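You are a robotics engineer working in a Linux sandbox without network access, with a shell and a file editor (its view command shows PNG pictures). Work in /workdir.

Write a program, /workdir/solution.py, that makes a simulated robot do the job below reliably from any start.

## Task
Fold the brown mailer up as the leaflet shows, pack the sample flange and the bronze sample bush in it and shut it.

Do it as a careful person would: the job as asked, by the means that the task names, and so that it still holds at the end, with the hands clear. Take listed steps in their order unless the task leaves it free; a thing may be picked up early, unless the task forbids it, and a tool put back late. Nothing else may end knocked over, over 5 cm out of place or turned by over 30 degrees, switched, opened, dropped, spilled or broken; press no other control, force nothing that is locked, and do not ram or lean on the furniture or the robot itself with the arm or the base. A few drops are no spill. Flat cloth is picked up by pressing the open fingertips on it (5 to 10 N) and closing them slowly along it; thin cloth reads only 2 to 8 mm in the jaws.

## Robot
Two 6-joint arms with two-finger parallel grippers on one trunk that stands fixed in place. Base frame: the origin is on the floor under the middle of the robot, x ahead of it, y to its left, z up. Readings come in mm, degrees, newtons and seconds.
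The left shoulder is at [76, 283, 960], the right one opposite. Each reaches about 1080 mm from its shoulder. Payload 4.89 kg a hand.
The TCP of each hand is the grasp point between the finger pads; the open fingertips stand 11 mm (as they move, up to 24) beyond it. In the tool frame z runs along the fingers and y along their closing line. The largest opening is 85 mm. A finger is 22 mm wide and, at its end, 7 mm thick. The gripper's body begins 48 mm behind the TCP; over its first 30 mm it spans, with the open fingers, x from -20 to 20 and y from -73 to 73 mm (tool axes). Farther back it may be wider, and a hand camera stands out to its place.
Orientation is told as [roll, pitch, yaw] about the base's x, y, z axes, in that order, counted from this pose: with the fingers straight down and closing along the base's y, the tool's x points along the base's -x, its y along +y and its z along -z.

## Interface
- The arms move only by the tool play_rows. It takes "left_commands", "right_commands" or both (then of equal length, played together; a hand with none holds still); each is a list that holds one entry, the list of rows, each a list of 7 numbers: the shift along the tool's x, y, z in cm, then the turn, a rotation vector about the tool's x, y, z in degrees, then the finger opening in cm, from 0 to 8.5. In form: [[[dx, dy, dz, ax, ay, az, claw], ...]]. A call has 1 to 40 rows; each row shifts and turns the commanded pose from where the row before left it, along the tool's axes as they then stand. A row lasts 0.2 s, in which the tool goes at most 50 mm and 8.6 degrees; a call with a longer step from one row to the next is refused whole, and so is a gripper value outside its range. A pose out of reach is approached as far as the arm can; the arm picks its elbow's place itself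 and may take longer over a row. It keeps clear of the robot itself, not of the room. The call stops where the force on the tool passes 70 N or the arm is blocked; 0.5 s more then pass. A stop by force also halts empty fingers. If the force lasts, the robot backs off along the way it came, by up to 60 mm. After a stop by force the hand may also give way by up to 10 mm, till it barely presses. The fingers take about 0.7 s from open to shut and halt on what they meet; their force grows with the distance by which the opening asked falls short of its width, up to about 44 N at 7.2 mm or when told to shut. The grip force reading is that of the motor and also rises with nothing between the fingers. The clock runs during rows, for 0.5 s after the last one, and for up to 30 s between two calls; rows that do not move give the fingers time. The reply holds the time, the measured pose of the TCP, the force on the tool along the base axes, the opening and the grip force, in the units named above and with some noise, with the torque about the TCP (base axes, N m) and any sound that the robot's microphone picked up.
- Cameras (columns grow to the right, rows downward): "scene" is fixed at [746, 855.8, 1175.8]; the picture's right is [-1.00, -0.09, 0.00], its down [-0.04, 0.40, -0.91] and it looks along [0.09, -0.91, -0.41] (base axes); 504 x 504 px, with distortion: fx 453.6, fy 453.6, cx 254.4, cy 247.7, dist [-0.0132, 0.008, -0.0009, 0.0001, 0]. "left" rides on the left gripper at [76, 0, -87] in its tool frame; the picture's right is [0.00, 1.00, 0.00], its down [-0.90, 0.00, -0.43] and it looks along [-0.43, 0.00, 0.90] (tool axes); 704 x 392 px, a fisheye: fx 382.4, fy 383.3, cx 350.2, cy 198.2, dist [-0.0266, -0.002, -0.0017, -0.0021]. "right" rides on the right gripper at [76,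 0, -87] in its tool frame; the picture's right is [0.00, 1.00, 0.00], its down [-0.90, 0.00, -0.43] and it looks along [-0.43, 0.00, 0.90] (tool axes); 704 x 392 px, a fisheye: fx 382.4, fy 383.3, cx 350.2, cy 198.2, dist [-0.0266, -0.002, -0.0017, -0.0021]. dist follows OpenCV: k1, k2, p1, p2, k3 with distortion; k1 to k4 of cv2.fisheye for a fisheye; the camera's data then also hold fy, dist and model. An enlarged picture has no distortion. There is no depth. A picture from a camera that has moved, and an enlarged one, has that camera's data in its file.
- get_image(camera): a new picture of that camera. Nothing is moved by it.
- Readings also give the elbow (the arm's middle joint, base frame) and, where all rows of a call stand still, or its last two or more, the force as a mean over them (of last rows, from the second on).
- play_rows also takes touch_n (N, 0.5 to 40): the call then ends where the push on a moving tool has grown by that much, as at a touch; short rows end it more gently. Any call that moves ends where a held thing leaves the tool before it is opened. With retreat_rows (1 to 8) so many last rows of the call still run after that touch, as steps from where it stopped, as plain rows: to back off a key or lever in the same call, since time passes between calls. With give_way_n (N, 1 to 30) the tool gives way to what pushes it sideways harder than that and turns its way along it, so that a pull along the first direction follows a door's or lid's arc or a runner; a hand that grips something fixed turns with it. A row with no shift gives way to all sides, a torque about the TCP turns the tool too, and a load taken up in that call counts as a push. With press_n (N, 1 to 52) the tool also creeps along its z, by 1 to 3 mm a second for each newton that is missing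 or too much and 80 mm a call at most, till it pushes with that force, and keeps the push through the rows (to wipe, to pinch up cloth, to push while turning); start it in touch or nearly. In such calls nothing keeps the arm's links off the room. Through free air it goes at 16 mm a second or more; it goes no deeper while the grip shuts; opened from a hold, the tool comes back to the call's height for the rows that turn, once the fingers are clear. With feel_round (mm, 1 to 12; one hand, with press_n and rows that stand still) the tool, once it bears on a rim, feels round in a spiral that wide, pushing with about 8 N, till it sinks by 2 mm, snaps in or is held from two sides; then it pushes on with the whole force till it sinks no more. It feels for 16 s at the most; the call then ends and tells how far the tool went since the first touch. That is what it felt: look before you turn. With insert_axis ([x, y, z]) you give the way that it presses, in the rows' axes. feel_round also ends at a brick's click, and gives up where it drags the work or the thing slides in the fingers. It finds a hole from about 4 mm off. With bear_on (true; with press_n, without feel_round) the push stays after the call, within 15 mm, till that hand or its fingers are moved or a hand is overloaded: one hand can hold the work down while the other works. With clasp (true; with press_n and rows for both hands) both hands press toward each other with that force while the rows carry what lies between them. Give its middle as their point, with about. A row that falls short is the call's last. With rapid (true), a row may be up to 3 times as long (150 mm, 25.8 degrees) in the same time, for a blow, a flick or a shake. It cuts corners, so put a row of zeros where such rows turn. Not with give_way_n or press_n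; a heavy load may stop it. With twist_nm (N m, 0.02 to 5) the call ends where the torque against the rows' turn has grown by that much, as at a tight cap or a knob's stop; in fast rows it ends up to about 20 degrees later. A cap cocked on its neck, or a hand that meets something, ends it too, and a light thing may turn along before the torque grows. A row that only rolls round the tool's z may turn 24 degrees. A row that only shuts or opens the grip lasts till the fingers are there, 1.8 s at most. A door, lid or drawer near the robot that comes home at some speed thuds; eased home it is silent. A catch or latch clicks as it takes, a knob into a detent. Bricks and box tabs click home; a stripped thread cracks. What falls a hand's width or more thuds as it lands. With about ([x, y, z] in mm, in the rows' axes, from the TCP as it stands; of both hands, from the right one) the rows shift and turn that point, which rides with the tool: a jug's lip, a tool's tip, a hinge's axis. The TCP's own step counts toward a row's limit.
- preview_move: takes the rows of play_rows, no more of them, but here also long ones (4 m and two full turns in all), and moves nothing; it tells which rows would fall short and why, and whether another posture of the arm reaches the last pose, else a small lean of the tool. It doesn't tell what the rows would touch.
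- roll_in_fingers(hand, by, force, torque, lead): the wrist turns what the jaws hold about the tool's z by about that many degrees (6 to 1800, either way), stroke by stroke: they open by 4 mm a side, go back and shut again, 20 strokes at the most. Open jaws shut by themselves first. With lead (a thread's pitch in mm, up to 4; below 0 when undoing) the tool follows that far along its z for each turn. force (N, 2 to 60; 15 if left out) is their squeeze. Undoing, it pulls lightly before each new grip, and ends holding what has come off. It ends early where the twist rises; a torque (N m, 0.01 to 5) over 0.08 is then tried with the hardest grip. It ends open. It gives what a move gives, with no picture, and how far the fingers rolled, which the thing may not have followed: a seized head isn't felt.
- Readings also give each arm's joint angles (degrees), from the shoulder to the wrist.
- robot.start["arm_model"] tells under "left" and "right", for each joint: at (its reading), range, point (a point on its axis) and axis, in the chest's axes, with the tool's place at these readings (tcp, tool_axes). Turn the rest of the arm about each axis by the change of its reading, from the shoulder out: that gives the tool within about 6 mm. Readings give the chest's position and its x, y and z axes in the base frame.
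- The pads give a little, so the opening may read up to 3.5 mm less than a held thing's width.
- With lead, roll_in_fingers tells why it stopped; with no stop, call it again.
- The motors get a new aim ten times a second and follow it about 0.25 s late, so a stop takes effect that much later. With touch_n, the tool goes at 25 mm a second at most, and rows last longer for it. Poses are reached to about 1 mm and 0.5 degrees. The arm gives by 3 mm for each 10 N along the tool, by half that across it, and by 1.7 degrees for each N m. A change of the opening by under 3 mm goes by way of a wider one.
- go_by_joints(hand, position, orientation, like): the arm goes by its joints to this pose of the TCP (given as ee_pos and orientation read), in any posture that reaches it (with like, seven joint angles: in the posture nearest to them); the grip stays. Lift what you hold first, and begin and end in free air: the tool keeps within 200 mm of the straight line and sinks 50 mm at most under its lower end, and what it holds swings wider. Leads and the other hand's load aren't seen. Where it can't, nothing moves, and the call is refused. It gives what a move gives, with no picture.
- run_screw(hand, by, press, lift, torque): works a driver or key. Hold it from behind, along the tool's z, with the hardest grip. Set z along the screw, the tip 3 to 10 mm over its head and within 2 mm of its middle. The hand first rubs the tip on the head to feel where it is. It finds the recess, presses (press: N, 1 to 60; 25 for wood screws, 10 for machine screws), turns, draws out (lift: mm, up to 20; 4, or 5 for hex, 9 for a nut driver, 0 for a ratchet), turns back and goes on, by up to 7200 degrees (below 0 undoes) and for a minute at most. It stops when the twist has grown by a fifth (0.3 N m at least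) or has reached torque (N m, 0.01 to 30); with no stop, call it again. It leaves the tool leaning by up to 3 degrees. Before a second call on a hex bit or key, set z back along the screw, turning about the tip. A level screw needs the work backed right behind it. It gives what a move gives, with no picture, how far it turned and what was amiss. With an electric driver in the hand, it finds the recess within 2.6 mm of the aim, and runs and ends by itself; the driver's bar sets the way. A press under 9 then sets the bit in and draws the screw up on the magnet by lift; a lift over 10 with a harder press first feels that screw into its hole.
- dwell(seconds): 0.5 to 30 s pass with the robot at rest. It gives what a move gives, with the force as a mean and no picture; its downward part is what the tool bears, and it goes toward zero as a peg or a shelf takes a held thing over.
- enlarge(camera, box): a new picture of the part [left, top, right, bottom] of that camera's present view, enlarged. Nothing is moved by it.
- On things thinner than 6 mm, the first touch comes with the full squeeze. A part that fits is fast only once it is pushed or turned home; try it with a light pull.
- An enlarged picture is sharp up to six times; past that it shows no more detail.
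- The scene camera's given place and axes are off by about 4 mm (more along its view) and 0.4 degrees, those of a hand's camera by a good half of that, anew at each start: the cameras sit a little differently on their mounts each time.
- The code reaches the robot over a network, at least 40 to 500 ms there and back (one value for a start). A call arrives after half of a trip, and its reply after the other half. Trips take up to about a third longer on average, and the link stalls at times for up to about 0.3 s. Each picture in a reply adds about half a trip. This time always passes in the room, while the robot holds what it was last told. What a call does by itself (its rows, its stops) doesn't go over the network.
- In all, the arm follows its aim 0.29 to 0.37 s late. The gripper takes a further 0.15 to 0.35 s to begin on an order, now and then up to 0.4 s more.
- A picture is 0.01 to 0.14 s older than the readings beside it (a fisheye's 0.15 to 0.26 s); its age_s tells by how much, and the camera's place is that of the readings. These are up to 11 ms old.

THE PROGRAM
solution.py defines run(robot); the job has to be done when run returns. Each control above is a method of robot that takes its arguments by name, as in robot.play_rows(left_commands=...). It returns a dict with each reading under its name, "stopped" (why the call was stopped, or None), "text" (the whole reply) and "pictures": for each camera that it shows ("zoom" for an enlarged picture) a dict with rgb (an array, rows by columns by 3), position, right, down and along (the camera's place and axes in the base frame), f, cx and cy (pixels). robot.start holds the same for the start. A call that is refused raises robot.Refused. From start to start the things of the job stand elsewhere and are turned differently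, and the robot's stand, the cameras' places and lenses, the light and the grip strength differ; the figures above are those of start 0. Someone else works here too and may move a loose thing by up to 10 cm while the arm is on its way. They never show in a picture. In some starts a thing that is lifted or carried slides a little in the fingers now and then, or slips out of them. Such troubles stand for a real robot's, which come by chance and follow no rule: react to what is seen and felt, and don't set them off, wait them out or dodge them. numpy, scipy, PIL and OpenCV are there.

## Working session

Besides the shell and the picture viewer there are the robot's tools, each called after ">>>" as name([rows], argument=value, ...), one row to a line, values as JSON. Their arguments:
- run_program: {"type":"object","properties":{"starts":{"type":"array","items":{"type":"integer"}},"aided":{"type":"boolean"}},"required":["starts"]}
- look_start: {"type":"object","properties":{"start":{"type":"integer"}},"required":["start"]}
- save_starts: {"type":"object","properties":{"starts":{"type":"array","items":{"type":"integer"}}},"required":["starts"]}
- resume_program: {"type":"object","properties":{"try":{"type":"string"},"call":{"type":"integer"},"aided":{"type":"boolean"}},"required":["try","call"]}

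Start 0 reads:
t: 0.0
left_ee_pos: [684.3, 357.9, 1047.0]
left_orientation: [0.0, 0.0, 0.0]
left_contact_force: [-0.1, -0.5, -0.5]
left_moment: [0.05, 0.0, -0.02]
left_opening: 85.0
left_grasp_force: 0.0
left_joint angles: [-6.6, 17.6, 0.0, 83.6, 101.2, 90.0, -6.6]
left_elbow: [186.8, 427.8, 1361.8]
right_ee_pos: [576.3, -165.4, 991.5]
right_orientation: [0.0, 0.0, 0.1]
right_contact_force: [0.3, 0.0, 0.5]
right_moment: [0.04, 0.02, -0.01]
right_opening: 85.1
right_grasp_force: 0.1
right_joint angles: [12.8, 12.8, 0.0, 98.3, 111.0, 90.0, 12.7]
right_elbow: [147.0, -391.1, 1373.6]
chest position: [-0.0, -0.0, 959.8]
chest axes: [[1.0, 0.0004, 0.0], [-0.0004, 1.0, 0.0], [0.0, 0.0, 1.0]]
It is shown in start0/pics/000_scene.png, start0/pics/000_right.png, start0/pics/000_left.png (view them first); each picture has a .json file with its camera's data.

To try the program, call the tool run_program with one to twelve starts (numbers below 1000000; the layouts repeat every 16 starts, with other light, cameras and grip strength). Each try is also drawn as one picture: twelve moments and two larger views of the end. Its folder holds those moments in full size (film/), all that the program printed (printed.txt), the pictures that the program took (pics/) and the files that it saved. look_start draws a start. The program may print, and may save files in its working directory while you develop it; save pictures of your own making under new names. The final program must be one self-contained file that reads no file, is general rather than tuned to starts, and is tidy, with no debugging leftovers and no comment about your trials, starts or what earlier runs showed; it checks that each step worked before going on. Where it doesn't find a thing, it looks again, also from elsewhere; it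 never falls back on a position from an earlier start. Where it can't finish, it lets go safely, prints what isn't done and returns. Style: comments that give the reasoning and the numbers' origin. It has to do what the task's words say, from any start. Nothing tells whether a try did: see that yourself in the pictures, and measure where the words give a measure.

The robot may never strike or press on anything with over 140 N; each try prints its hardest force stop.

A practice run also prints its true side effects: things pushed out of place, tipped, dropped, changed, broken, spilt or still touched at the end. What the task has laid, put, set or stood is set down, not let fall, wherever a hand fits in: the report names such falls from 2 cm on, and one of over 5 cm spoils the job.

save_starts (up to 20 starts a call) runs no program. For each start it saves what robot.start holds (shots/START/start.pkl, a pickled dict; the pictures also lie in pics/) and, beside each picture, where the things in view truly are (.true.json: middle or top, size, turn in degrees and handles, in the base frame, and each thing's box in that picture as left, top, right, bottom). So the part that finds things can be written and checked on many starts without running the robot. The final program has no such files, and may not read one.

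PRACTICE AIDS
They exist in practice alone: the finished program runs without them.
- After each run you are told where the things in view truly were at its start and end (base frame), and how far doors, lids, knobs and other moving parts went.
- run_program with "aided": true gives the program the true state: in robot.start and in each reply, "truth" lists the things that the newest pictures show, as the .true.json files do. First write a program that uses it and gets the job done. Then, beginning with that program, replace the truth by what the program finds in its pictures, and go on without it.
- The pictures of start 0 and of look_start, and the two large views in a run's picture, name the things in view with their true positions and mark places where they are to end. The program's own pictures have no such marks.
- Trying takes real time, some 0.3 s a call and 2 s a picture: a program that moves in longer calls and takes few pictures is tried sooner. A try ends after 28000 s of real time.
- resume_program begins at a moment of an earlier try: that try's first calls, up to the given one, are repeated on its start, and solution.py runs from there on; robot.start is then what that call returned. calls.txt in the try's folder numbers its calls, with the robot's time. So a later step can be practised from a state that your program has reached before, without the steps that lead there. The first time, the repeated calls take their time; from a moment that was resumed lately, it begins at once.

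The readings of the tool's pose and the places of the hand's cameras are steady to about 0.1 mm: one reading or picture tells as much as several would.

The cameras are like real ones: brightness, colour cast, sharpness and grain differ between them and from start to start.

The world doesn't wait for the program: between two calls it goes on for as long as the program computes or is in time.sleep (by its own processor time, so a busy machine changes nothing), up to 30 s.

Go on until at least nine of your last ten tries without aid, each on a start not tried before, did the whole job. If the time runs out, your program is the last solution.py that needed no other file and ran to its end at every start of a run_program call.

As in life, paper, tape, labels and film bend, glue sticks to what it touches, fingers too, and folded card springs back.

```bash
cd /workdir; ls -laR . | head -50; cat start0/pics/*.json; nproc; free -g; python3 -V
```

```text
.:
total 16
drwxr-xr-x  4 agent agent 4096 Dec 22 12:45 .
drwxr-xr-x 22 root  root  4096 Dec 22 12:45 ..
drwxr-xr-x  2 agent agent 4096 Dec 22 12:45 pics
drwxr-xr-x  3 agent agent 4096 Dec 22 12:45 start0

./pics:
total 8
drwxr-xr-x 2 agent agent 4096 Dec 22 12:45 .
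drwxr-xr-x 4 agent agent 4096 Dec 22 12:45 ..

./start0:
total 12
drwxr-xr-x 3 agent agent 4096 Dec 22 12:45 .
drwxr-xr-x 4 agent agent 4096 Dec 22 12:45 ..
drwxr-xr-x 2 agent agent 4096 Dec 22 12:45 pics

./start0/pics:
total 960
drwxr-xr-x 2 agent agent   4096 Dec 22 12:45 .
drwxr-xr-x 3 agent agent   4096 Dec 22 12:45 ..
-rw-r--r-- 1 agent agent    272 Jan  1  1970 000_left.json
-rw-r--r-- 1 agent agent 317627 Jan  1  1970 000_left.png
-rw-r--r-- 1 agent agent    271 Jan  1  1970 000_right.json
-rw-r--r-- 1 agent agent 309272 Jan  1  1970 000_right.png
-rw-r--r-- 1 agent agent    273 Jan  1  1970 000_scene.json
-rw-r--r-- 1 agent agent 328158 Jan  1  1970 000_scene.png
{"position": [608.9, 358.2, 1134.7], "right": [-0.0022, 1.0, -0.0005], "down": [0.9032, 0.0021, 0.4291], "along": [0.4291, 0.0006, -0.9032], "f": 382.4, "cx": 350.2, "cy": 198.2, "fy": 383.3, "dist": [-0.0266, -0.002, -0.0017, -0.0021], "model": "fisheye", "age_s": 0.248}{"position": [500.1, -164.9, 1078.2], "right": [-0.0023, 1.0, 0.0005], "down": [0.9036, 0.0018, 0.4284], "along": [0.4284, 0.0014, -0.9036], "f": 382.4, "cx": 350.2, "cy": 198.2, "fy": 383.3, "dist": [-0.0266, -0.002, -0.0017, -0.0021], "model": "fisheye", "age_s": 0.26}{"position": [746.0, 855.8, 1175.8], "right": [-0.9957, -0.093, 0.0], "down": [-0.0378, 0.4043, -0.9138], "along": [0.085, -0.9099, -0.4061], "f": 453.6, "cx": 254.4, "cy": 247.7, "fy": 453.6, "dist": [-0.0132, 0.008, -0.0009, 0.0001, 0], "model": "radial", "age_s": 0.013}2
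               total        used        free      shared  buff/cache   available
Mem:               3           0           3           0           0           3
Swap:              0           0           0
Python 3.13.15
```

View /workdir/start0/pics/000_scene.png

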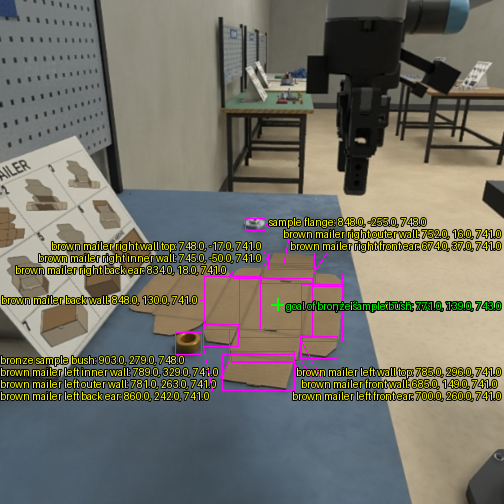

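View /workdir/start0/pics/000_right.png

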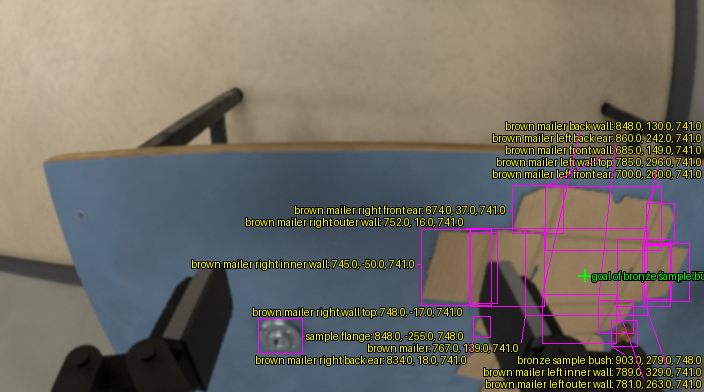

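View /workdir/start0/pics/000_left.png

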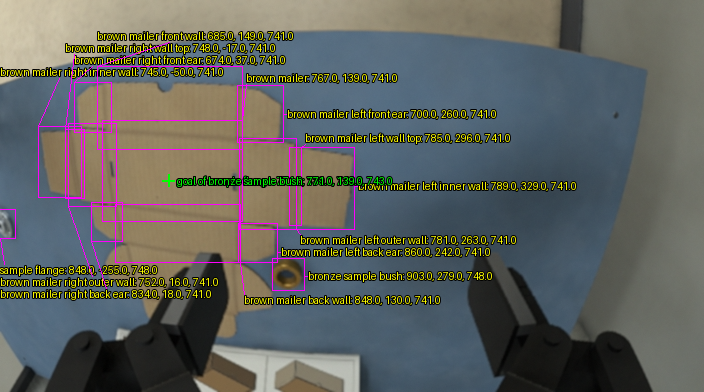

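>>> save_starts(starts=[0,1,2,3,4,5,6,7,8,9,10,11,12,13,14,15])

```text
shots/0: start.pkl, pics/000_scene.true.json, pics/000_right.true.json, pics/000_left.true.json
shots/1: start.pkl, pics/000_scene.true.json, pics/000_right.true.json, pics/000_left.true.json
shots/2: start.pkl, pics/000_scene.true.json, pics/000_right.true.json, pics/000_left.true.json
shots/3: start.pkl, pics/000_scene.true.json, pics/000_right.true.json, pics/000_left.true.json
shots/4: start.pkl, pics/000_scene.true.json, pics/000_right.true.json, pics/000_left.true.json
shots/5: start.pkl, pics/000_scene.true.json, pics/000_right.true.json, pics/000_left.true.json
shots/6: start.pkl, pics/000_scene.true.json, pics/000_right.true.json, pics/000_left.true.json
shots/7: start.pkl, pics/000_scene.true.json, pics/000_right.true.json, pics/000_left.true.json
shots/8: start.pkl, pics/000_scene.true.json, pics/000_right.true.json, pics/000_left.true.json
shots/9: start.pkl, pics/000_scene.true.json, pics/000_right.true.json, pics/000_left.true.json
shots/10: start.pkl, pics/000_scene.true.json, pics/000_right.true.json, pics/000_left.true.json
shots/11: start.pkl, pics/000_scene.true.json, pics/000_right.true.json, pics/000_left.true.json
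shots/12: start.pkl, pics/000_scene.true.json, pics/000_right.true.json, pics/000_left.true.json
shots/13: start.pkl, pics/000_scene.true.json, pics/000_right.true.json, pics/000_left.true.json
shots/14: start.pkl, pics/000_scene.true.json, pics/000_right.true.json, pics/000_left.true.json
shots/15: start.pkl, pics/000_scene.true.json, pics/000_right.true.json, pics/000_left.true.json
```

```bash
cd /workdir; ls -R shots | head -40; cat shots/0/pics/*left*.true.json; python3 -c "
import pickle
d=pickle.load(open('shots/0/start.pkl','rb'))
for k,v in d.items():
    if k!='pictures': print(k,':',v)
for k,v in d['pictures'].items(): print(k,{a:(b if a!='rgb' else b.shape) for a,b in v.items()})
"; pip list 2>/dev/null
```

```text
shots:
0
1
10
11
12
13
14
15
2
3
4
5
6
7
8
9

shots/0:
pics
start.pkl

shots/0/pics:
000_left.json
000_left.png
000_left.true.json
000_right.json
000_right.png
000_right.true.json
000_scene.json
000_scene.png
000_scene.true.json

shots/1:
pics
start.pkl

shots/1/pics:
000_left.json
000_left.png
{"time_s": 0.0, "things": [{"name": "brown mailer", "centre": [767.0, 139.0, 741.0], "size": [186.0, 103.0, 3.0], "yaw": -97.0, "tilt": 0, "foot_top_z": [740.0, 743.0], "box": [102, 120, 242, 221]}, {"name": "sample flange", "centre": [848.0, -255.0, 748.0], "size": [54.0, 54.0, 17.0], "yaw": 97.0, "tilt": 0, "foot_top_z": [740.0, 757.0], "box": [-6, 209, 15, 238]}, {"name": "brown mailer inside", "top": [771.0, 139.0, 743.0], "size": [142.0, 76.0], "yaw": -97.0}, {"name": "bronze sample bush", "centre": [903.0, 279.0, 748.0], "size": [38.0, 38.0, 17.0], "yaw": 99.0, "tilt": 0, "foot_top_z": [740.0, 757.0], "box": [272, 258, 304, 290]}, {"name": "brown mailer left front ear", "centre": [700.0, 260.0, 741.0], "handles": [[705.0, 277.0, 741.0]], "moves": "turns",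 "axis": [0.99, -0.12, 0.0], "pivot": [695.0, 238.0, 741.0], "now": -0.0, "shut_open": [90.0, 0.0], "box": [237, 85, 283, 142]}, {"name": "brown mailer right inner wall", "centre": [745.0, -50.0, 741.0], "handles": [[742.0, -72.0, 741.0]], "moves": "turns", "axis": [-0.99, 0.12, 0.0], "pivot": [748.0, -21.0, 741.0], "now": -0.0, "shut_open": [90.0, 0.0], "box": [38, 126, 81, 197]}, {"name": "brown mailer left inner wall", "centre": [789.0, 329.0, 741.0], "handles": [[791.0, 351.0, 741.0]], "moves": "turns", "axis": [0.99, -0.12, 0.0], "pivot": [785.0, 299.0, 741.0], "now": -0.0, "shut_open": [90.0, 0.0], "box": [296, 147, 354, 229]}, {"name": "brown mailer left wall top", "centre": [785.0, 296.0, 741.0], "moves": "turns", "axis": [0.99, -0.12, 0.0], "pivot": [784.0, 293.0, 741.0], "now": -0.0, "shut_open": [90.0, 0.0], "box": [289, 147, 301, 225]}, {"name": "brown mailer left outer wall", "centre": [781.0, 263.0, 741.0], "moves": "turns", "axis": [0.99, -0.12, 0.0], "pivot": [777.0, 232.0, 741.0], "now": -0.0, "shut_open": [90.0, 0.0], "box": [239, 138, 296, 229]}, {"name": "brown mailer right front ear", "centre": [674.0, 37.0, 741.0], "handles": [[676.0, 20.0, 741.0]], "moves": "turns", "axis": [-0.99, 0.12, 0.0], "pivot": [674.0, 60.0, 741.0], "now": -0.0, "shut_open": [90.0, 0.0], "box": [74, 82, 111, 132]}, {"name": "brown mailer right wall top", "centre": [748.0, -17.0, 741.0], "moves": "turns", "axis": [-0.99, 0.12, 0.0], "pivot": [749.0, -14.0, 741.0], "now": -0.0, "shut_open": [90.0, 0.0], "box": [65, 129, 84, 198]}, {"name": "brown mailer right outer wall", "centre": [752.0, 16.0, 741.0], "moves": "turns", "axis": [-0.99, 0.12, 0.0], "pivot": [756.0, 47.0, 741.0], "now": -0.0, "shut_open": [90.0, 0.0], "box": [68, 123, 116, 206]}, {"name": "brown mailer front wall",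 "centre": [685.0, 149.0, 741.0], "moves": "turns", "axis": [0.12, 0.99, 0.0], "pivot": [715.0, 145.0, 741.0], "now": 0.0, "shut_open": [90.0, 0.0], "box": [97, 66, 242, 149]}, {"name": "brown mailer left back ear", "centre": [860.0, 242.0, 741.0], "handles": [[858.0, 259.0, 741.0]], "moves": "turns", "axis": [0.99, -0.12, 0.0], "pivot": [859.0, 219.0, 741.0], "now": 0.0, "shut_open": [90.0, 0.0], "box": [238, 223, 277, 262]}, {"name": "brown mailer right back ear", "centre": [834.0, 18.0, 741.0], "handles": [[828.0, 2.0, 741.0]], "moves": "turns", "axis": [-0.99, 0.12, 0.0], "pivot": [838.0, 41.0, 741.0], "now": 0.0, "shut_open": [90.0, 0.0], "box": [91, 202, 122, 241]}, {"name": "brown mailer back wall", "centre": [848.0, 130.0, 741.0], "moves": "turns", "axis": [-0.12, -0.99, 0.0], "pivot": [818.0, 134.0, 741.0], "now": -0.0, "shut_open": [90.0, 0.0], "box": [115, 204, 240, 262]}]}stopped : None
text : t: 0.0
left_ee_pos: [684.3, 357.9, 1047.0]
left_orientation: [0.0, 0.0, 0.0]
left_contact_force: [-0.1, -0.5, -0.5]
left_moment: [0.05, 0.0, -0.02]
left_opening: 85.0
left_grasp_force: 0.0
left_joint angles: [-6.6, 17.6, 0.0, 83.6, 101.2, 90.0, -6.6]
left_elbow: [186.8, 427.8, 1361.8]
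right_ee_pos: [576.3, -165.4, 991.5]
right_orientation: [0.0, 0.0, 0.1]
right_contact_force: [0.3, 0.0, 0.5]
right_moment: [0.04, 0.02, -0.01]
right_opening: 85.1
right_grasp_force: 0.1
right_joint angles: [12.8, 12.8, 0.0, 98.3, 111.0, 90.0, 12.7]
right_elbow: [147.0, -391.1, 1373.6]
chest position: [-0.0, -0.0, 959.8]
chest axes: [[1.0, 0.0004, 0.0], [-0.0004, 1.0, 0.0], [0.0, 0.0, 1.0]]
t : 0.0
left_ee_pos : [684.3, 357.9, 1047.0]
left_orientation : [0.0, 0.0, 0.0]
left_contact_force : [-0.1, -0.5, -0.5]
left_moment : [0.05, 0.0, -0.02]
left_opening : 85.0
left_grasp_force : 0.0
left_joint angles : [-6.6, 17.6, 0.0, 83.6, 101.2, 90.0, -6.6]
left_elbow : [186.8, 427.8, 1361.8]
right_ee_pos : [576.3, -165.4, 991.5]
right_orientation : [0.0, 0.0, 0.1]
right_contact_force : [0.3, 0.0, 0.5]
right_moment : [0.04, 0.02, -0.01]
right_opening : 85.1
right_grasp_force : 0.1
right_joint angles : [12.8, 12.8, 0.0, 98.3, 111.0, 90.0, 12.7]
right_elbow : [147.0, -391.1, 1373.6]
chest position : [-0.0, -0.0, 959.8]
chest axes : [[1.0, 0.0004, 0.0], [-0.0004, 1.0, 0.0], [0.0, 0.0, 1.0]]
arm_model : {'left': {'at': [-6.63, 17.6, 0.0, 83.58, 101.19, 89.98, -6.6], 'range': [[-170.0, 170.0], [-95.0, 112.0], [0.0, 0.0], [2.0, 164.0], [-66.0, 273.0], [-170.0, 170.0], [-175.0, 175.0]], 'point': [[60.0, 420.0, 0.0], [75.9, 282.9, 0.0], [75.9, 282.9, 0.0], [188.5, 427.9, 405.1], [570.5, 472.2, 329.1], [585.1, 346.1, 329.1], [684.4, 357.6, 229.1]], 'axis': [[0.0, 0.0, -1.0], [-0.1154, 0.9933, 0.0], [0.0, 0.0, 0.0], [-0.1154, 0.9933, 0.0], [0.1154, -0.9933, 0.0], [0.9933, 0.1154, 0.0001], [-0.0001, 0.0003, 1.0]], 'slides': [False, False, False, False, False, False, False], 'tcp': [684.5, 357.6, 87.0], 'tool_axes': [[-1.0, -0.0004, -0.0001], [-0.0004, 1.0, -0.0003], [0.0001, -0.0003, -1.0]]}, 'right':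 {'at': [12.75, 12.77, 0.0, 98.3, 111.05, 89.96, 12.71], 'range': [[-170.0, 170.0], [-95.0, 112.0], [0.0, 0.0], [2.0, 164.0], [-66.0, 273.0], [-170.0, 170.0], [-175.0, 175.0]], 'point': [[60.0, -420.0, 0.0], [29.5, -285.4, 0.0], [29.5, -285.4, 0.0], [150.1, -392.4, 414.5], [506.9, -311.7, 273.6], [478.8, -187.8, 273.6], [576.3, -165.7, 173.6]], 'axis': [[0.0, 0.0, 1.0], [-0.2207, 0.9753, 0.0], [0.0, 0.0, 0.0], [-0.2207, 0.9753, 0.0], [0.2207, -0.9753, 0.0], [-0.9753, -0.2207, 0.0003], [-0.0005, 0.0007, -1.0]], 'slides': [False, False, False, False, False, False, False], 'tcp': [576.3, -165.6, 31.5], 'tool_axes': [[-1.0, -0.0006, 0.0005], [-0.0006, 1.0, 0.0007], [-0.0005, 0.0007, -1.0]]}}
scene {'position': array([ 746. ,  855.8, 1175.8]), 'right': array([-0.9957, -0.093 ,  0.    ]), 'down': array([-0.0378,  0.4043, -0.9138]), 'along': array([ 0.085 , -0.9099, -0.4061]), 'f': 453.6, 'cx': 254.4, 'cy': 247.7, 'fy': 453.6, 'dist': array([-0.0132,  0.008 , -0.0009,  0.0001,  0.    ]), 'model': 'radial', 'age_s': 0.013, 'rgb': (504, 504, 3)}
right {'position': array([ 500.1, -164.9, 1078.2]), 'right': array([-2.3e-03,  1.0e+00,  5.0e-04]), 'down': array([0.9036, 0.0018, 0.4284]), 'along': array([ 0.4284,  0.0014, -0.9036]), 'f': 382.4, 'cx': 350.2, 'cy': 198.2, 'fy': 383.3, 'dist': array([-0.0266, -0.002 , -0.0017, -0.0021]), 'model': 'fisheye', 'age_s': 0.26, 'rgb': (392, 704, 3)}
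left {'position': array([ 608.9,  358.2, 1134.7]), 'right': array([-2.2e-03,  1.0e+00, -5.0e-04]), 'down': array([0.9032, 0.0021, 0.4291]), 'along': array([ 4.291e-01,  6.000e-04, -9.032e-01]), 'f': 382.4, 'cx': 350.2, 'cy': 198.2, 'fy': 383.3, 'dist': array([-0.0266, -0.002 , -0.0017, -0.0021]), 'model': 'fisheye', 'age_s': 0.248, 'rgb': (392, 704, 3)}
```

```bash
cd /workdir; cat > mont.py <<'E'
import sys
from PIL import Image
def mont(files,out,cols,scale=1):
    ims=[Image.open(f).convert('RGB') for f in files]
    ims=[i.resize((int(i.width*scale),int(i.height*scale)),Image.LANCZOS) for i in ims]
    w=max(i.width for i in ims);h=max(i.height for i in ims)
    rows=(len(ims)+cols-1)//cols
    M=Image.new('RGB',(w*cols,h*rows))
    for k,i in enumerate(ims): M.paste(i,((k%cols)*w,(k//cols)*h))
    M.save(out)
if __name__=='__main__':
    mont(sys.argv[4:],sys.argv[1],int(sys.argv[2]),float(sys.argv[3]))
E
mkdir -p v
python3 mont.py v/scenes.png 4 1 $(for i in $(seq 0 15); do echo shots/$i/pics/000_scene.png; done)
python3 - <<'E'
import json,pickle
for s in range(16):
    T={}
    for c in ['scene','left','right']:
        for t in json.load(open(f'shots/{s}/pics/000_{c}.true.json'))['things']: T[t['name']]=t
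    d=pickle.load(open(f'shots/{s}/start.pkl','rb'))
    print(s,d['chest position'],d['left_ee_pos'],d['right_ee_pos'],d['pictures']['scene']['position'])
    for n,t in T.items():
        if 'moves' not in t: print('   ',n,t.get('centre',t.get('top')),t['size'],t['yaw'])
    if s==0:
        for n,t in T.items(): print(t)
E
```

```text
0 [-0.0, -0.0, 959.8] [684.3, 357.9, 1047.0] [576.3, -165.4, 991.5] [ 746.   855.8 1175.8]
    brown mailer [767.0, 139.0, 741.0] [186.0, 103.0, 3.0] -97.0
    sample flange [848.0, -255.0, 748.0] [54.0, 54.0, 17.0] 97.0
    brown mailer inside [771.0, 139.0, 743.0] [142.0, 76.0] -97.0
    bronze sample bush [903.0, 279.0, 748.0] [38.0, 38.0, 17.0] 99.0
{'name': 'brown mailer', 'centre': [767.0, 139.0, 741.0], 'size': [186.0, 103.0, 3.0], 'yaw': -97.0, 'tilt': 0, 'foot_top_z': [740.0, 743.0], 'box': [525, 228, 647, 315]}
{'name': 'sample flange', 'centre': [848.0, -255.0, 748.0], 'size': [54.0, 54.0, 17.0], 'yaw': 97.0, 'tilt': 0, 'foot_top_z': [740.0, 757.0], 'box': [258, 318, 302, 353]}
{'name': 'brown mailer inside', 'top': [771.0, 139.0, 743.0], 'size': [142.0, 76.0], 'yaw': -97.0}
{'name': 'bronze sample bush', 'centre': [903.0, 279.0, 748.0], 'size': [38.0, 38.0, 17.0], 'yaw': 99.0, 'tilt': 0, 'foot_top_z': [740.0, 757.0], 'box': [611, 320, 637, 346]}
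{'name': 'brown mailer left front ear', 'centre': [700.0, 260.0, 741.0], 'handles': [[705.0, 277.0, 741.0]], 'moves': 'turns', 'axis': [0.99, -0.12, 0.0], 'pivot': [695.0, 238.0, 741.0], 'now': -0.0, 'shut_open': [90.0, 0.0], 'box': [646, 203, 674, 244]}
{'name': 'brown mailer right inner wall', 'centre': [745.0, -50.0, 741.0], 'handles': [[742.0, -72.0, 741.0]], 'moves': 'turns', 'axis': [-0.99, 0.12, 0.0], 'pivot': [748.0, -21.0, 741.0], 'now': -0.0, 'shut_open': [90.0, 0.0], 'box': [421, 229, 491, 305]}
{'name': 'brown mailer left inner wall', 'centre': [789.0, 329.0, 741.0], 'handles': [[791.0, 351.0, 741.0]], 'moves': 'turns', 'axis': [0.99, -0.12, 0.0], 'pivot': [785.0, 299.0, 741.0], 'now': -0.0, 'shut_open': [90.0, 0.0], 'box': [644, 243, 689, 301]}
{'name': 'brown mailer left wall top', 'centre': [785.0, 296.0, 741.0], 'moves': 'turns', 'axis': [0.99, -0.12, 0.0], 'pivot': [784.0, 293.0, 741.0], 'now': -0.0, 'shut_open': [90.0, 0.0], 'box': [642, 245, 671, 299]}
{'name': 'brown mailer left outer wall', 'centre': [781.0, 263.0, 741.0], 'moves': 'turns', 'axis': [0.99, -0.12, 0.0], 'pivot': [777.0, 232.0, 741.0], 'now': -0.0, 'shut_open': [90.0, 0.0], 'box': [617, 239, 670, 306]}
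{'name': 'brown mailer right front ear', 'centre': [674.0, 37.0, 741.0], 'handles': [[676.0, 20.0, 741.0]], 'moves': 'turns', 'axis': [-0.99, 0.12, 0.0], 'pivot': [674.0, 60.0, 741.0], 'now': -0.0, 'shut_open': [90.0, 0.0], 'box': [512, 185, 563, 233]}
{'name': 'brown mailer right wall top', 'centre': [748.0, -17.0, 741.0], 'moves': 'turns', 'axis': [-0.99, 0.12, 0.0], 'pivot': [749.0, -14.0, 741.0], 'now': -0.0, 'shut_open': [90.0, 0.0], 'box': [469, 232, 497, 303]}
{'name': 'brown mailer right outer wall', 'centre': [752.0, 16.0, 741.0], 'moves': 'turns', 'axis': [-0.99, 0.12, 0.0], 'pivot': [756.0, 47.0, 741.0], 'now': -0.0, 'shut_open': [90.0, 0.0], 'box': [470, 228, 544, 306]}
{'name': 'brown mailer front wall', 'centre': [685.0, 149.0, 741.0], 'moves': 'turns', 'axis': [0.12, 0.99, 0.0], 'pivot': [715.0, 145.0, 741.0], 'now': 0.0, 'shut_open': [90.0, 0.0], 'box': [545, 186, 661, 250]}
{'name': 'brown mailer left back ear', 'centre': [860.0, 242.0, 741.0], 'handles': [[858.0, 259.0, 741.0]], 'moves': 'turns', 'axis': [0.99, -0.12, 0.0], 'pivot': [859.0, 219.0, 741.0], 'now': 0.0, 'shut_open': [90.0, 0.0], 'box': [598, 300, 633, 333]}
{'name': 'brown mailer right back ear', 'centre': [834.0, 18.0, 741.0], 'handles': [[828.0, 2.0, 741.0]], 'moves': 'turns', 'axis': [-0.99, 0.12, 0.0], 'pivot': [838.0, 41.0, 741.0], 'now': 0.0, 'shut_open': [90.0, 0.0], 'box': [473, 316, 490, 337]}
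{'name': 'brown mailer back wall', 'centre': [848.0, 130.0, 741.0], 'moves': 'turns', 'axis': [-0.12, -0.99, 0.0], 'pivot': [818.0, 134.0, 741.0], 'now': -0.0, 'shut_open': [90.0, 0.0], 'box': [542, 294, 616, 343]}
1 [0.0, -0.1, 960.1] [558.6, 359.7, 1056.2] [584.9, -208.4, 1010.8] [ 741.3  895.7 1240.7]
    brown mailer [750.0, 114.0, 741.0] [186.0, 103.0, 3.0] -102.0
    sample flange [683.0, -199.0, 748.0] [54.0, 54.0, 17.0] -5.0
    brown mailer inside [754.0, 113.0, 743.0] [142.0, 76.0] -102.0
    bronze sample bush [1001.0, 375.0, 748.0] [38.0, 38.0, 17.0] -41.0
2 [-0.3, 0.2, 960.0] [638.2, 264.7, 1004.5] [671.0, -318.7, 1051.0] [ 797.2 -854.  1082.4]
    brown mailer [777.0, 37.0, 741.0] [186.0, 103.0, 3.0] -120.0
    sample flange [803.0, -274.0, 748.0] [54.0, 54.0, 17.0] 114.0
    brown mailer inside [781.0, 35.0, 743.0] [142.0, 76.0] -120.0
    bronze sample bush [897.0, 253.0, 748.0] [38.0, 38.0, 17.0] 79.0
3 [0.1, -0.1, 960.0] [513.5, 225.2, 1063.5] [718.7, -339.8, 988.2] [ 231.1  654.5 1123.4]
    brown mailer [726.0, -34.0, 741.0] [186.0, 103.0, 3.0] -76.0
    sample flange [876.0, -310.0, 748.0] [54.0, 54.0, 17.0] 70.0
    brown mailer inside [730.0, -33.0, 743.0] [142.0, 76.0] -76.0
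    bronze sample bush [712.0, 354.0, 748.0] [38.0, 38.0, 17.0] -71.0
4 [0.1, -0.0, 960.1] [562.9, 240.1, 1049.6] [538.6, -155.2, 1021.5] [ 261.6 -646.3 1075.4]
    brown mailer [785.0, 38.0, 741.0] [186.0, 103.0, 3.0] -125.0
    sample flange [832.0, -258.0, 748.0] [54.0, 54.0, 17.0] 160.0
    brown mailer inside [788.0, 36.0, 743.0] [142.0, 76.0] -125.0
    bronze sample bush [775.0, 347.0, 748.0] [38.0, 38.0, 17.0] -89.0
5 [0.1, -0.0, 959.8] [650.7, 327.5, 1075.5] [545.1, -130.9, 1069.1] [ 371.9 -597.8 1176.5]
    brown mailer [826.0, 95.0, 741.0] [186.0, 103.0, 3.0] 135.0
    sample flange [800.0, -218.0, 748.0] [54.0, 54.0, 17.0] -106.0
    brown mailer inside [823.0, 92.0, 743.0] [142.0, 76.0] 135.0
    bronze sample bush [869.0, 371.0, 748.0] [38.0, 38.0, 17.0] -82.0
6 [-0.1, -0.0, 959.9] [410.1, 568.4, 1143.8] [504.2, -244.7, 1031.2] [ 286.7 -821.2 1308. ]
    brown mailer [790.0, -134.0, 741.0] [186.0, 103.0, 3.0] -118.0
    sample flange [708.0, -371.0, 748.0] [54.0, 54.0, 17.0] 60.0
    brown mailer inside [794.0, -136.0, 743.0] [142.0, 76.0] -118.0
    bronze sample bush [859.0, 219.0, 748.0] [38.0, 38.0, 17.0] -163.0
7 [0.0, 0.1, 959.9] [539.6, 322.1, 986.5] [691.2, -265.3, 998.2] [ 262.6 -696.8 1057.2]
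    brown mailer [742.0, 94.0, 741.0] [186.0, 103.0, 3.0] -115.0
    sample flange [904.0, -192.0, 748.0] [54.0, 54.0, 17.0] -8.0
    brown mailer inside [746.0, 93.0, 743.0] [142.0, 76.0] -115.0
    bronze sample bush [658.0, 261.0, 748.0] [38.0, 38.0, 17.0] 85.0
8 [0.1, 0.0, 959.9] [574.2, 308.4, 1021.4] [617.7, -254.9, 1042.1] [ 216.7 -656.5 1092.6]
    brown mailer [743.0, 71.0, 741.0] [186.0, 103.0, 3.0] -80.0
    sample flange [789.0, -343.0, 748.0] [54.0, 54.0, 17.0] -136.0
    brown mailer inside [747.0, 72.0, 743.0] [142.0, 76.0] -80.0
    bronze sample bush [839.0, 340.0, 748.0] [38.0, 38.0, 17.0] 48.0
9 [0.0, -0.0, 959.9] [491.7, 269.5, 1064.8] [571.0, -214.2, 1012.3] [ 366.5 -633.8 1155.6]
    brown mailer [768.0, 57.0, 741.0] [186.0, 103.0, 3.0] -107.0
    sample flange [727.0, -208.0, 748.0] [54.0, 54.0, 17.0] -35.0
    brown mailer inside [771.0, 56.0, 743.0] [142.0, 76.0] -107.0
    bronze sample bush [890.0, 346.0, 748.0] [38.0, 38.0, 17.0] 170.0
10 [-0.1, 0.0, 959.9] [637.2, 207.9, 1064.7] [588.5, -226.6, 974.0] [ 657.8 -837.2 1257.8]
    brown mailer [753.0, 44.0, 741.0] [186.0, 103.0, 3.0] -107.0
    sample flange [778.0, -359.0, 748.0] [54.0, 54.0, 17.0] 89.0
    brown mailer inside [757.0, 43.0, 743.0] [142.0, 76.0] -107.0
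    bronze sample bush [907.0, 228.0, 748.0] [38.0, 38.0, 17.0] -156.0
11 [0.0, 0.1, 960.2] [619.2, 296.7, 1060.7] [613.4, -236.9, 983.4] [ 533.7 -749.  1072.2]
    brown mailer [740.0, -13.0, 741.0] [186.0, 103.0, 3.0] -88.0
    sample flange [878.0, -215.0, 748.0] [54.0, 54.0, 17.0] -1.0
    brown mailer inside [744.0, -12.0, 743.0] [142.0, 76.0] -88.0
    bronze sample bush [758.0, 258.0, 748.0] [38.0, 38.0, 17.0] 38.0
12 [-0.0, 0.1, 959.9] [638.8, 332.0, 1079.5] [399.7, -586.9, 1004.0] [ -209.  -1566.5  1345.3]
    brown mailer [765.0, 79.0, 741.0] [186.0, 103.0, 3.0] -63.0
    sample flange [876.0, -173.0, 748.0] [54.0, 54.0, 17.0] 160.0
    brown mailer inside [768.0, 81.0, 743.0] [142.0, 76.0] -63.0
    bronze sample bush [837.0, 289.0, 748.0] [38.0, 38.0, 17.0] 83.0
13 [0.1, -0.0, 960.0] [571.8, 173.8, 1011.1] [525.3, -194.7, 1062.7] [ 369.8  780.7 1212.6]
    brown mailer [734.0, -41.0, 741.0] [186.0, 103.0, 3.0] -95.0
    sample flange [846.0, -283.0, 748.0] [54.0, 54.0, 17.0] -155.0
    brown mailer inside [738.0, -41.0, 743.0] [142.0, 76.0] -95.0
    bronze sample bush [701.0, 286.0, 748.0] [38.0, 38.0, 17.0] 4.0
14 [0.0, -0.0, 960.0] [388.8, 608.9, 1025.2] [573.3, -230.6, 971.7] [   40.6 -1417.9  1193.7]
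    brown mailer [721.0, -29.0, 741.0] [186.0, 103.0, 3.0] -92.0
    sample flange [894.0, -216.0, 748.0] [54.0, 54.0, 17.0] -111.0
    brown mailer inside [725.0, -29.0, 743.0] [142.0, 76.0] -92.0
    bronze sample bush [902.0, 212.0, 748.0] [38.0, 38.0, 17.0] 129.0
15 [-0.2, 0.0, 960.0] [374.5, 646.0, 991.4] [421.5, -578.4, 1167.0] [ -380.6 -1483.5  1324.3]
    brown mailer [827.0, 110.0, 741.0] [186.0, 103.0, 3.0] 125.0
    sample flange [941.0, -266.0, 748.0] [54.0, 54.0, 17.0] 159.0
    brown mailer inside [824.0, 108.0, 743.0] [142.0, 76.0] 125.0
    bronze sample bush [886.0, 361.0, 748.0] [38.0, 38.0, 17.0] -151.0
```

View /workdir/v/scenes.png

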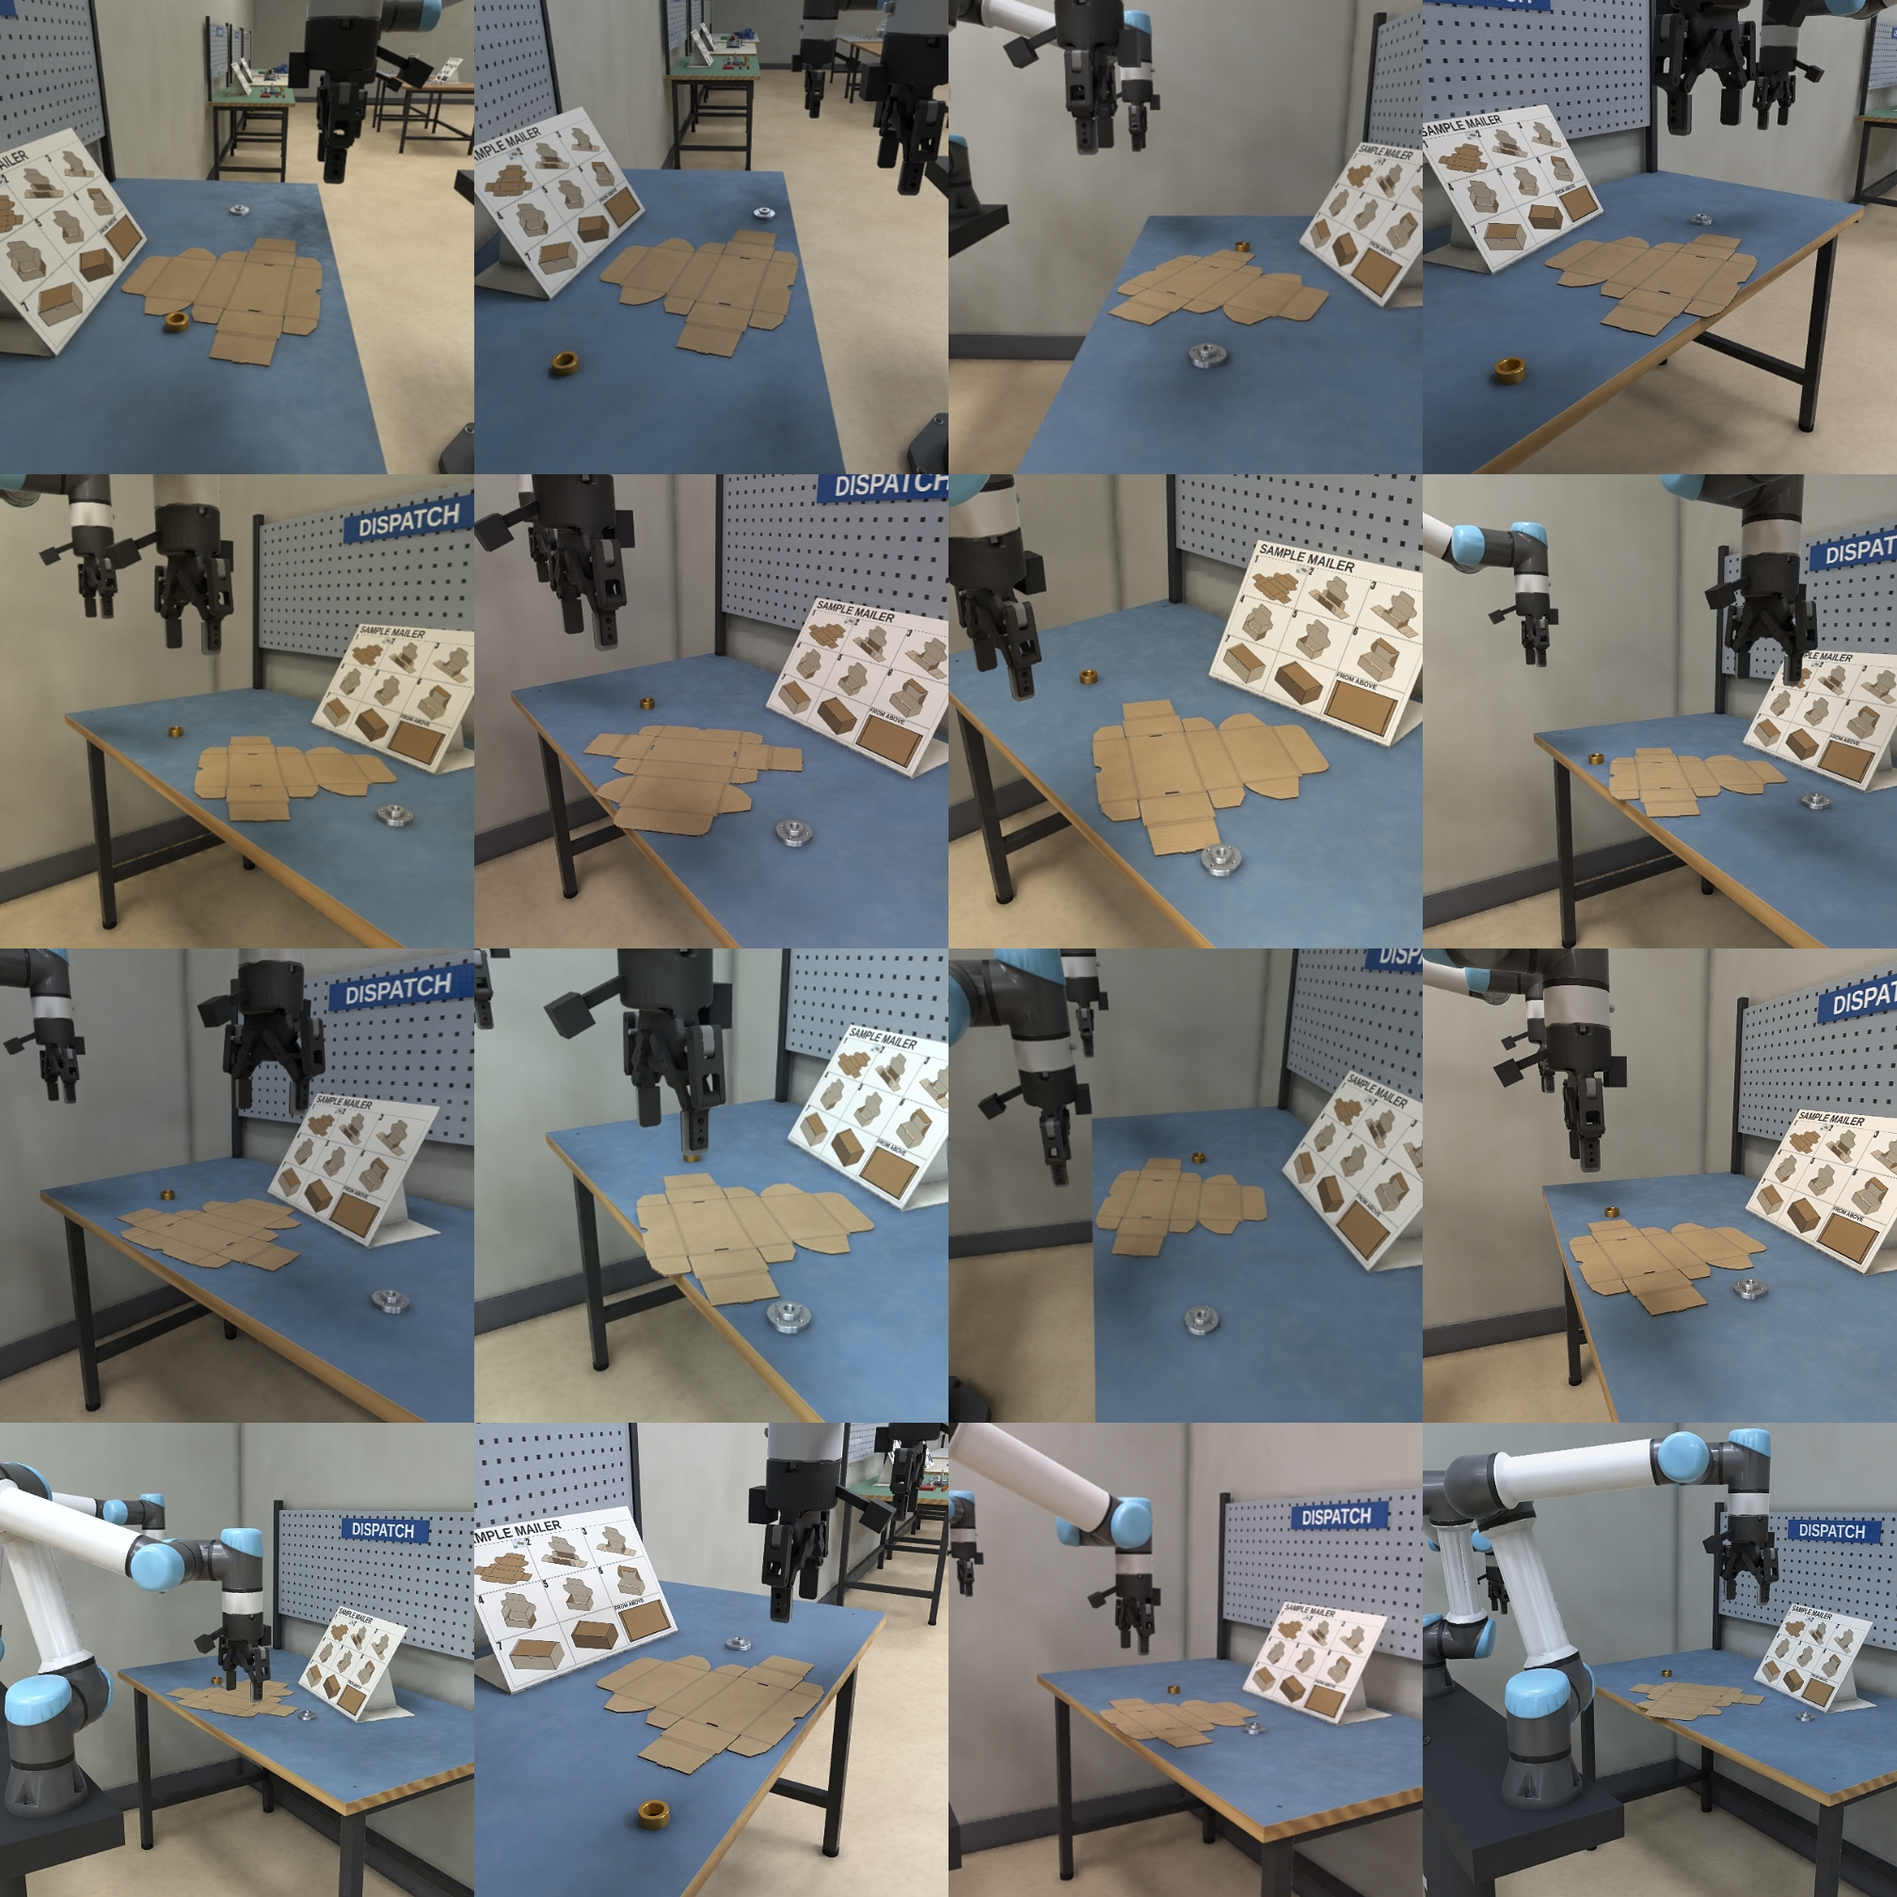

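```bash
cd /workdir; cat > solution.py <<'E'
import numpy as np, os, json, pickle
from scipy.spatial.transform import Rotation as Rot
R0=np.diag([-1.,1,-1])
def ori(rpy): return Rot.from_euler('xyz',rpy,degrees=True).as_matrix()@R0
def run(robot):
    print(os.getcwd(), os.listdir('.'), os.path.exists('/workdir/mont.py'))
    st=robot.start
    def move(h,p,R,op=8.5):
        nonlocal st
        p0=np.array(st[h+'_ee_pos']);Ra=ori(st[h+'_orientation'])
        rv=Rot.from_matrix(Ra.T@R).as_rotvec()
        n=int(max(np.linalg.norm(p-p0)/40,np.degrees(np.linalg.norm(rv))/7))+1
        rows=[]
        for i in range(n):
            Ri=Ra@Rot.from_rotvec(rv*i/n).as_matrix()
            rows.append([*(Ri.T@(p-p0)/n/10),*np.degrees(rv/n),op])
        st=robot.play_rows(**{h+'_commands':[rows]})
        print(st['text']); print(list(st.get('pictures',{})))
    move('left',np.array([500,450,1100.]),ori([0,0,0]))
    move('right',np.array([930,-100,1000.]),ori([0,-35,0]))
    robot.get_image(camera='right')
    robot.enlarge(camera='scene',box=[270,60,504,294])
    robot.enlarge(camera='right',box=[200,0,500,300])
    for b in ([230,30,350,150],[340,30,460,150],[230,130,350,250],[340,130,460,250]):
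        robot.enlarge(camera='right',box=b)
    move('right',np.array([880,-170,1130.]),ori([0,25,-28]))
    r=robot.get_image(camera='right')
    for t in r['truth']: print(t)
    robot.enlarge(camera='right',box=[150,0,550,392])
    move('right',np.array([850,-170,1130.]),ori([0,25,62]))
    r=robot.get_image(camera='right')
    for t in r['truth']: print(t)
    robot.enlarge(camera='right',box=[100,0,600,392])
E
```

```text
(no output)
```

>>> run_program(starts=[6], aided=true)

```text
start 6: the program ran to its end; ended at 14 s after 15 calls; force stops 0; side effects: none; picture: runs/002_start6/film.png
truly, at the start (base frame, mm): brown mailer middle [790.0, -134.0, 741.0], turned -118.0 degrees; sample flange middle [708.0, -371.0, 748.0], turned 60.0 degrees; brown mailer inside top [794.0, -136.0, 743.0], turned -118.0 degrees; bronze sample bush middle [859.0, 219.0, 748.0], turned -163.0 degrees; brown mailer right front ear middle [666.0, -196.0, 741.0], turned to -0.0 degrees (shut 90.0, open 0.0); brown mailer right inner wall middle [701.0, -303.0, 741.0], turned to -0.0 degrees (shut 90.0, open 0.0); brown mailer right wall top middle [716.0, -274.0, 741.0], turned to -0.0 degrees (shut 90.0, open 0.0); brown mailer right outer wall middle [732.0, -244.0, 741.0], turned to -0.0 degrees (shut 90.0, open 0.0); brown mailer front wall middle [718.0, -96.0, 741.0], turned to 0.0 degrees (shut 90.0, open 0.0); brown mailer right back ear middle [809.0, -272.0, 741.0], turned to 0.0 degrees (shut 90.0, open 0.0)
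truly, at the end (base frame, mm): brown mailer middle [790.0, -134.0, 741.0], turned -118.0 degrees; sample flange middle [708.0, -371.0, 748.0], turned 60.0 degrees; brown mailer inside top [794.0, -136.0, 743.0], turned -118.0 degrees; bronze sample bush middle [859.0, 219.0, 748.0], turned -163.0 degrees; brown mailer back wall middle [863.0, -173.0, 741.0], turned to -0.0 degrees (shut 90.0, open 0.0); brown mailer left back ear middle [914.0, -73.0, 741.0], turned to 0.0 degrees (shut 90.0, open 0.0); brown mailer left lid wing middle [983.0, -119.0, 741.0], turned to 0.0 degrees (shut 90.0, open 0.0); brown mailer lid middle [934.0, -211.0, 741.0], turned to -0.0 degrees (shut 90.0, open 0.0); brown mailer left outer wall middle [849.0, -25.0, 741.0], turned to -0.0 degrees (shut 90.0, open 0.0); brown mailer left wall top middle [865.0, 5.0, 741.0], turned to -0.0 degrees (shut 90.0, open 0.0); brown mailer tuck flap middle [1002.0, -247.0, 741.0], turned to -0.0 degrees (shut 90.0, open 0.0); brown mailer right back ear middle [809.0, -272.0, 741.0], turned to 0.0 degrees (shut 90.0, open 0.0); brown mailer left inner wall middle [880.0, 34.0, 741.0], turned to -0.0 degrees (shut 90.0, open 0.0); brown mailer right lid wing middle [885.0, -303.0, 741.0], turned to 0.0 degrees (shut 90.0, open 0.0); leaflet middle [1187.0, -125.0, 873.0], turned -83.0 degrees; brown mailer front wall middle [718.0, -96.0, 741.0], turned to 0.0 degrees (shut 90.0, open 0.0)
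truly, parts that move: brown mailer right front ear turns from 90 (shut) to 0 (open) degrees: -0 at the start, -0 to -0 on the way, -0 at the end; brown mailer right inner wall turns from 90 (shut) to 0 (open) degrees: -0 at the start, -0 to -0 on the way, -0 at the end; brown mailer right wall top turns from 90 (shut) to 0 (open) degrees: -0 at the start, -0 to -0 on the way, -0 at the end; brown mailer right outer wall turns from 90 (shut) to 0 (open) degrees: -0 at the start, -0 to -0 on the way, -0 at the end; brown mailer front wall turns from 90 (shut) to 0 (open) degrees: 0 at the start, 0 to 0 on the way, 0 at the end; brown mailer right back ear turns from 90 (shut) to 0 (open) degrees: 0 at the start, 0 to 0 on the way, 0 at the end; brown mailer left back ear turns from 90 (shut) to 0 (open) degrees: 0 at the start, 0 to 0 on the way, 0 at the end; brown mailer left lid wing turns from 90 (shut) to 0 (open) degrees: 0 at the start, 0 to 0 on the way, 0 at the end
38.0, 17.0], 'yaw': -163.0, 'tilt': 0, 'foot_top_z': [740.0, 757.0]}
{'name': 'brown mailer back wall', 'centre': [863.0, -173.0, 741.0], 'moves': 'turns', 'axis': [-0.47, -0.88, 0.0], 'pivot': [836.0, -159.0, 741.0], 'now': -0.0, 'shut_open': [90.0, 0.0]}
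{'name': 'brown mailer left back ear', 'centre': [914.0, -73.0, 741.0], 'handles': [[919.0, -56.0, 741.0]], 'moves': 'turns', 'axis': [0.88, -0.47, 0.0], 'pivot': [906.0, -94.0, 741.0], 'now': 0.0, 'shut_open': [90.0, 0.0]}
{'name': 'brown mailer left lid wing', 'centre': [983.0, -119.0, 741.0], 'handles': [[1002.0, -104.0, 741.0]], 'moves': 'turns', 'axis': [0.88, -0.47, 0.0], 'pivot': [971.0, -137.0, 741.0], 'now': 0.0, 'shut_open': [90.0, 0.0]}
{'name': 'brown mailer lid', 'centre': [934.0, -211.0, 741.0], 'moves': 'turns', 'axis': [-0.47, -0.88, 0.0], 'pivot': [890.0, -187.0, 741.0], 'now': -0.0, 'shut_open': [90.0, 0.0]}
{'name': 'brown mailer left outer wall', 'centre': [849.0, -25.0, 741.0], 'moves': 'turns', 'axis': [0.88, -0.47, 0.0], 'pivot': [834.0, -52.0, 741.0], 'now': -0.0, 'shut_open': [90.0, 0.0]}
{'name': 'brown mailer left wall top', 'centre': [865.0, 5.0, 741.0], 'moves': 'turns', 'axis': [0.88, -0.47, 0.0], 'pivot': [863.0, 2.0, 741.0], 'now': -0.0, 'shut_open': [90.0, 0.0]}
{'name': 'brown mailer tuck flap', 'centre': [1002.0, -247.0, 741.0], 'handles': [[1018.0, -256.0, 741.0]], 'moves': 'turns', 'axis': [-0.47, -0.88, 0.0], 'pivot': [978.0, -234.0, 741.0], 'now': -0.0, 'shut_open': [90.0, 0.0]}
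{'name': 'brown mailer right back ear', 'centre': [809.0, -272.0, 741.0], 'handles': [[797.0, -285.0, 741.0]], 'moves': 'turns', 'axis': [-0.88, 0.47, 0.0], 'pivot': [821.0, -253.0, 741.0], 'now': 0.0, 'shut_open': [90.0, 0.0]}
{'name': 'brown mailer left inner wall', 'centre': [880.0, 34.0, 741.0], 'handles': [[890.0, 54.0, 741.0]], 'moves': 'turns', 'axis': [0.88, -0.47, 0.0], 'pivot': [866.0, 8.0, 741.0], 'now': -0.0, 'shut_open': [90.0, 0.0]}
{'name': 'brown mailer right lid wing', 'centre': [885.0, -303.0, 741.0], 'handles': [[884.0, -327.0, 741.0]], 'moves': 'turns', 'axis': [-0.88, 0.47, 0.0], 'pivot': [894.0, -282.0, 741.0], 'now': 0.0, 'shut_open': [90.0, 0.0]}
{'name': 'leaflet', 'centre': [1187.0, -125.0, 873.0], 'size': [420.0, 193.0, 265.0], 'yaw': -83.0, 'tilt': 0, 'foot_top_z': [740.0, 1005.0]}
{'name': 'brown mailer front wall', 'centre': [718.0, -96.0, 741.0], 'moves': 'turns', 'axis': [0.47, 0.88, 0.0], 'pivot': [745.0, -110.0, 741.0], 'now': 0.0, 'shut_open': [90.0, 0.0]}
```

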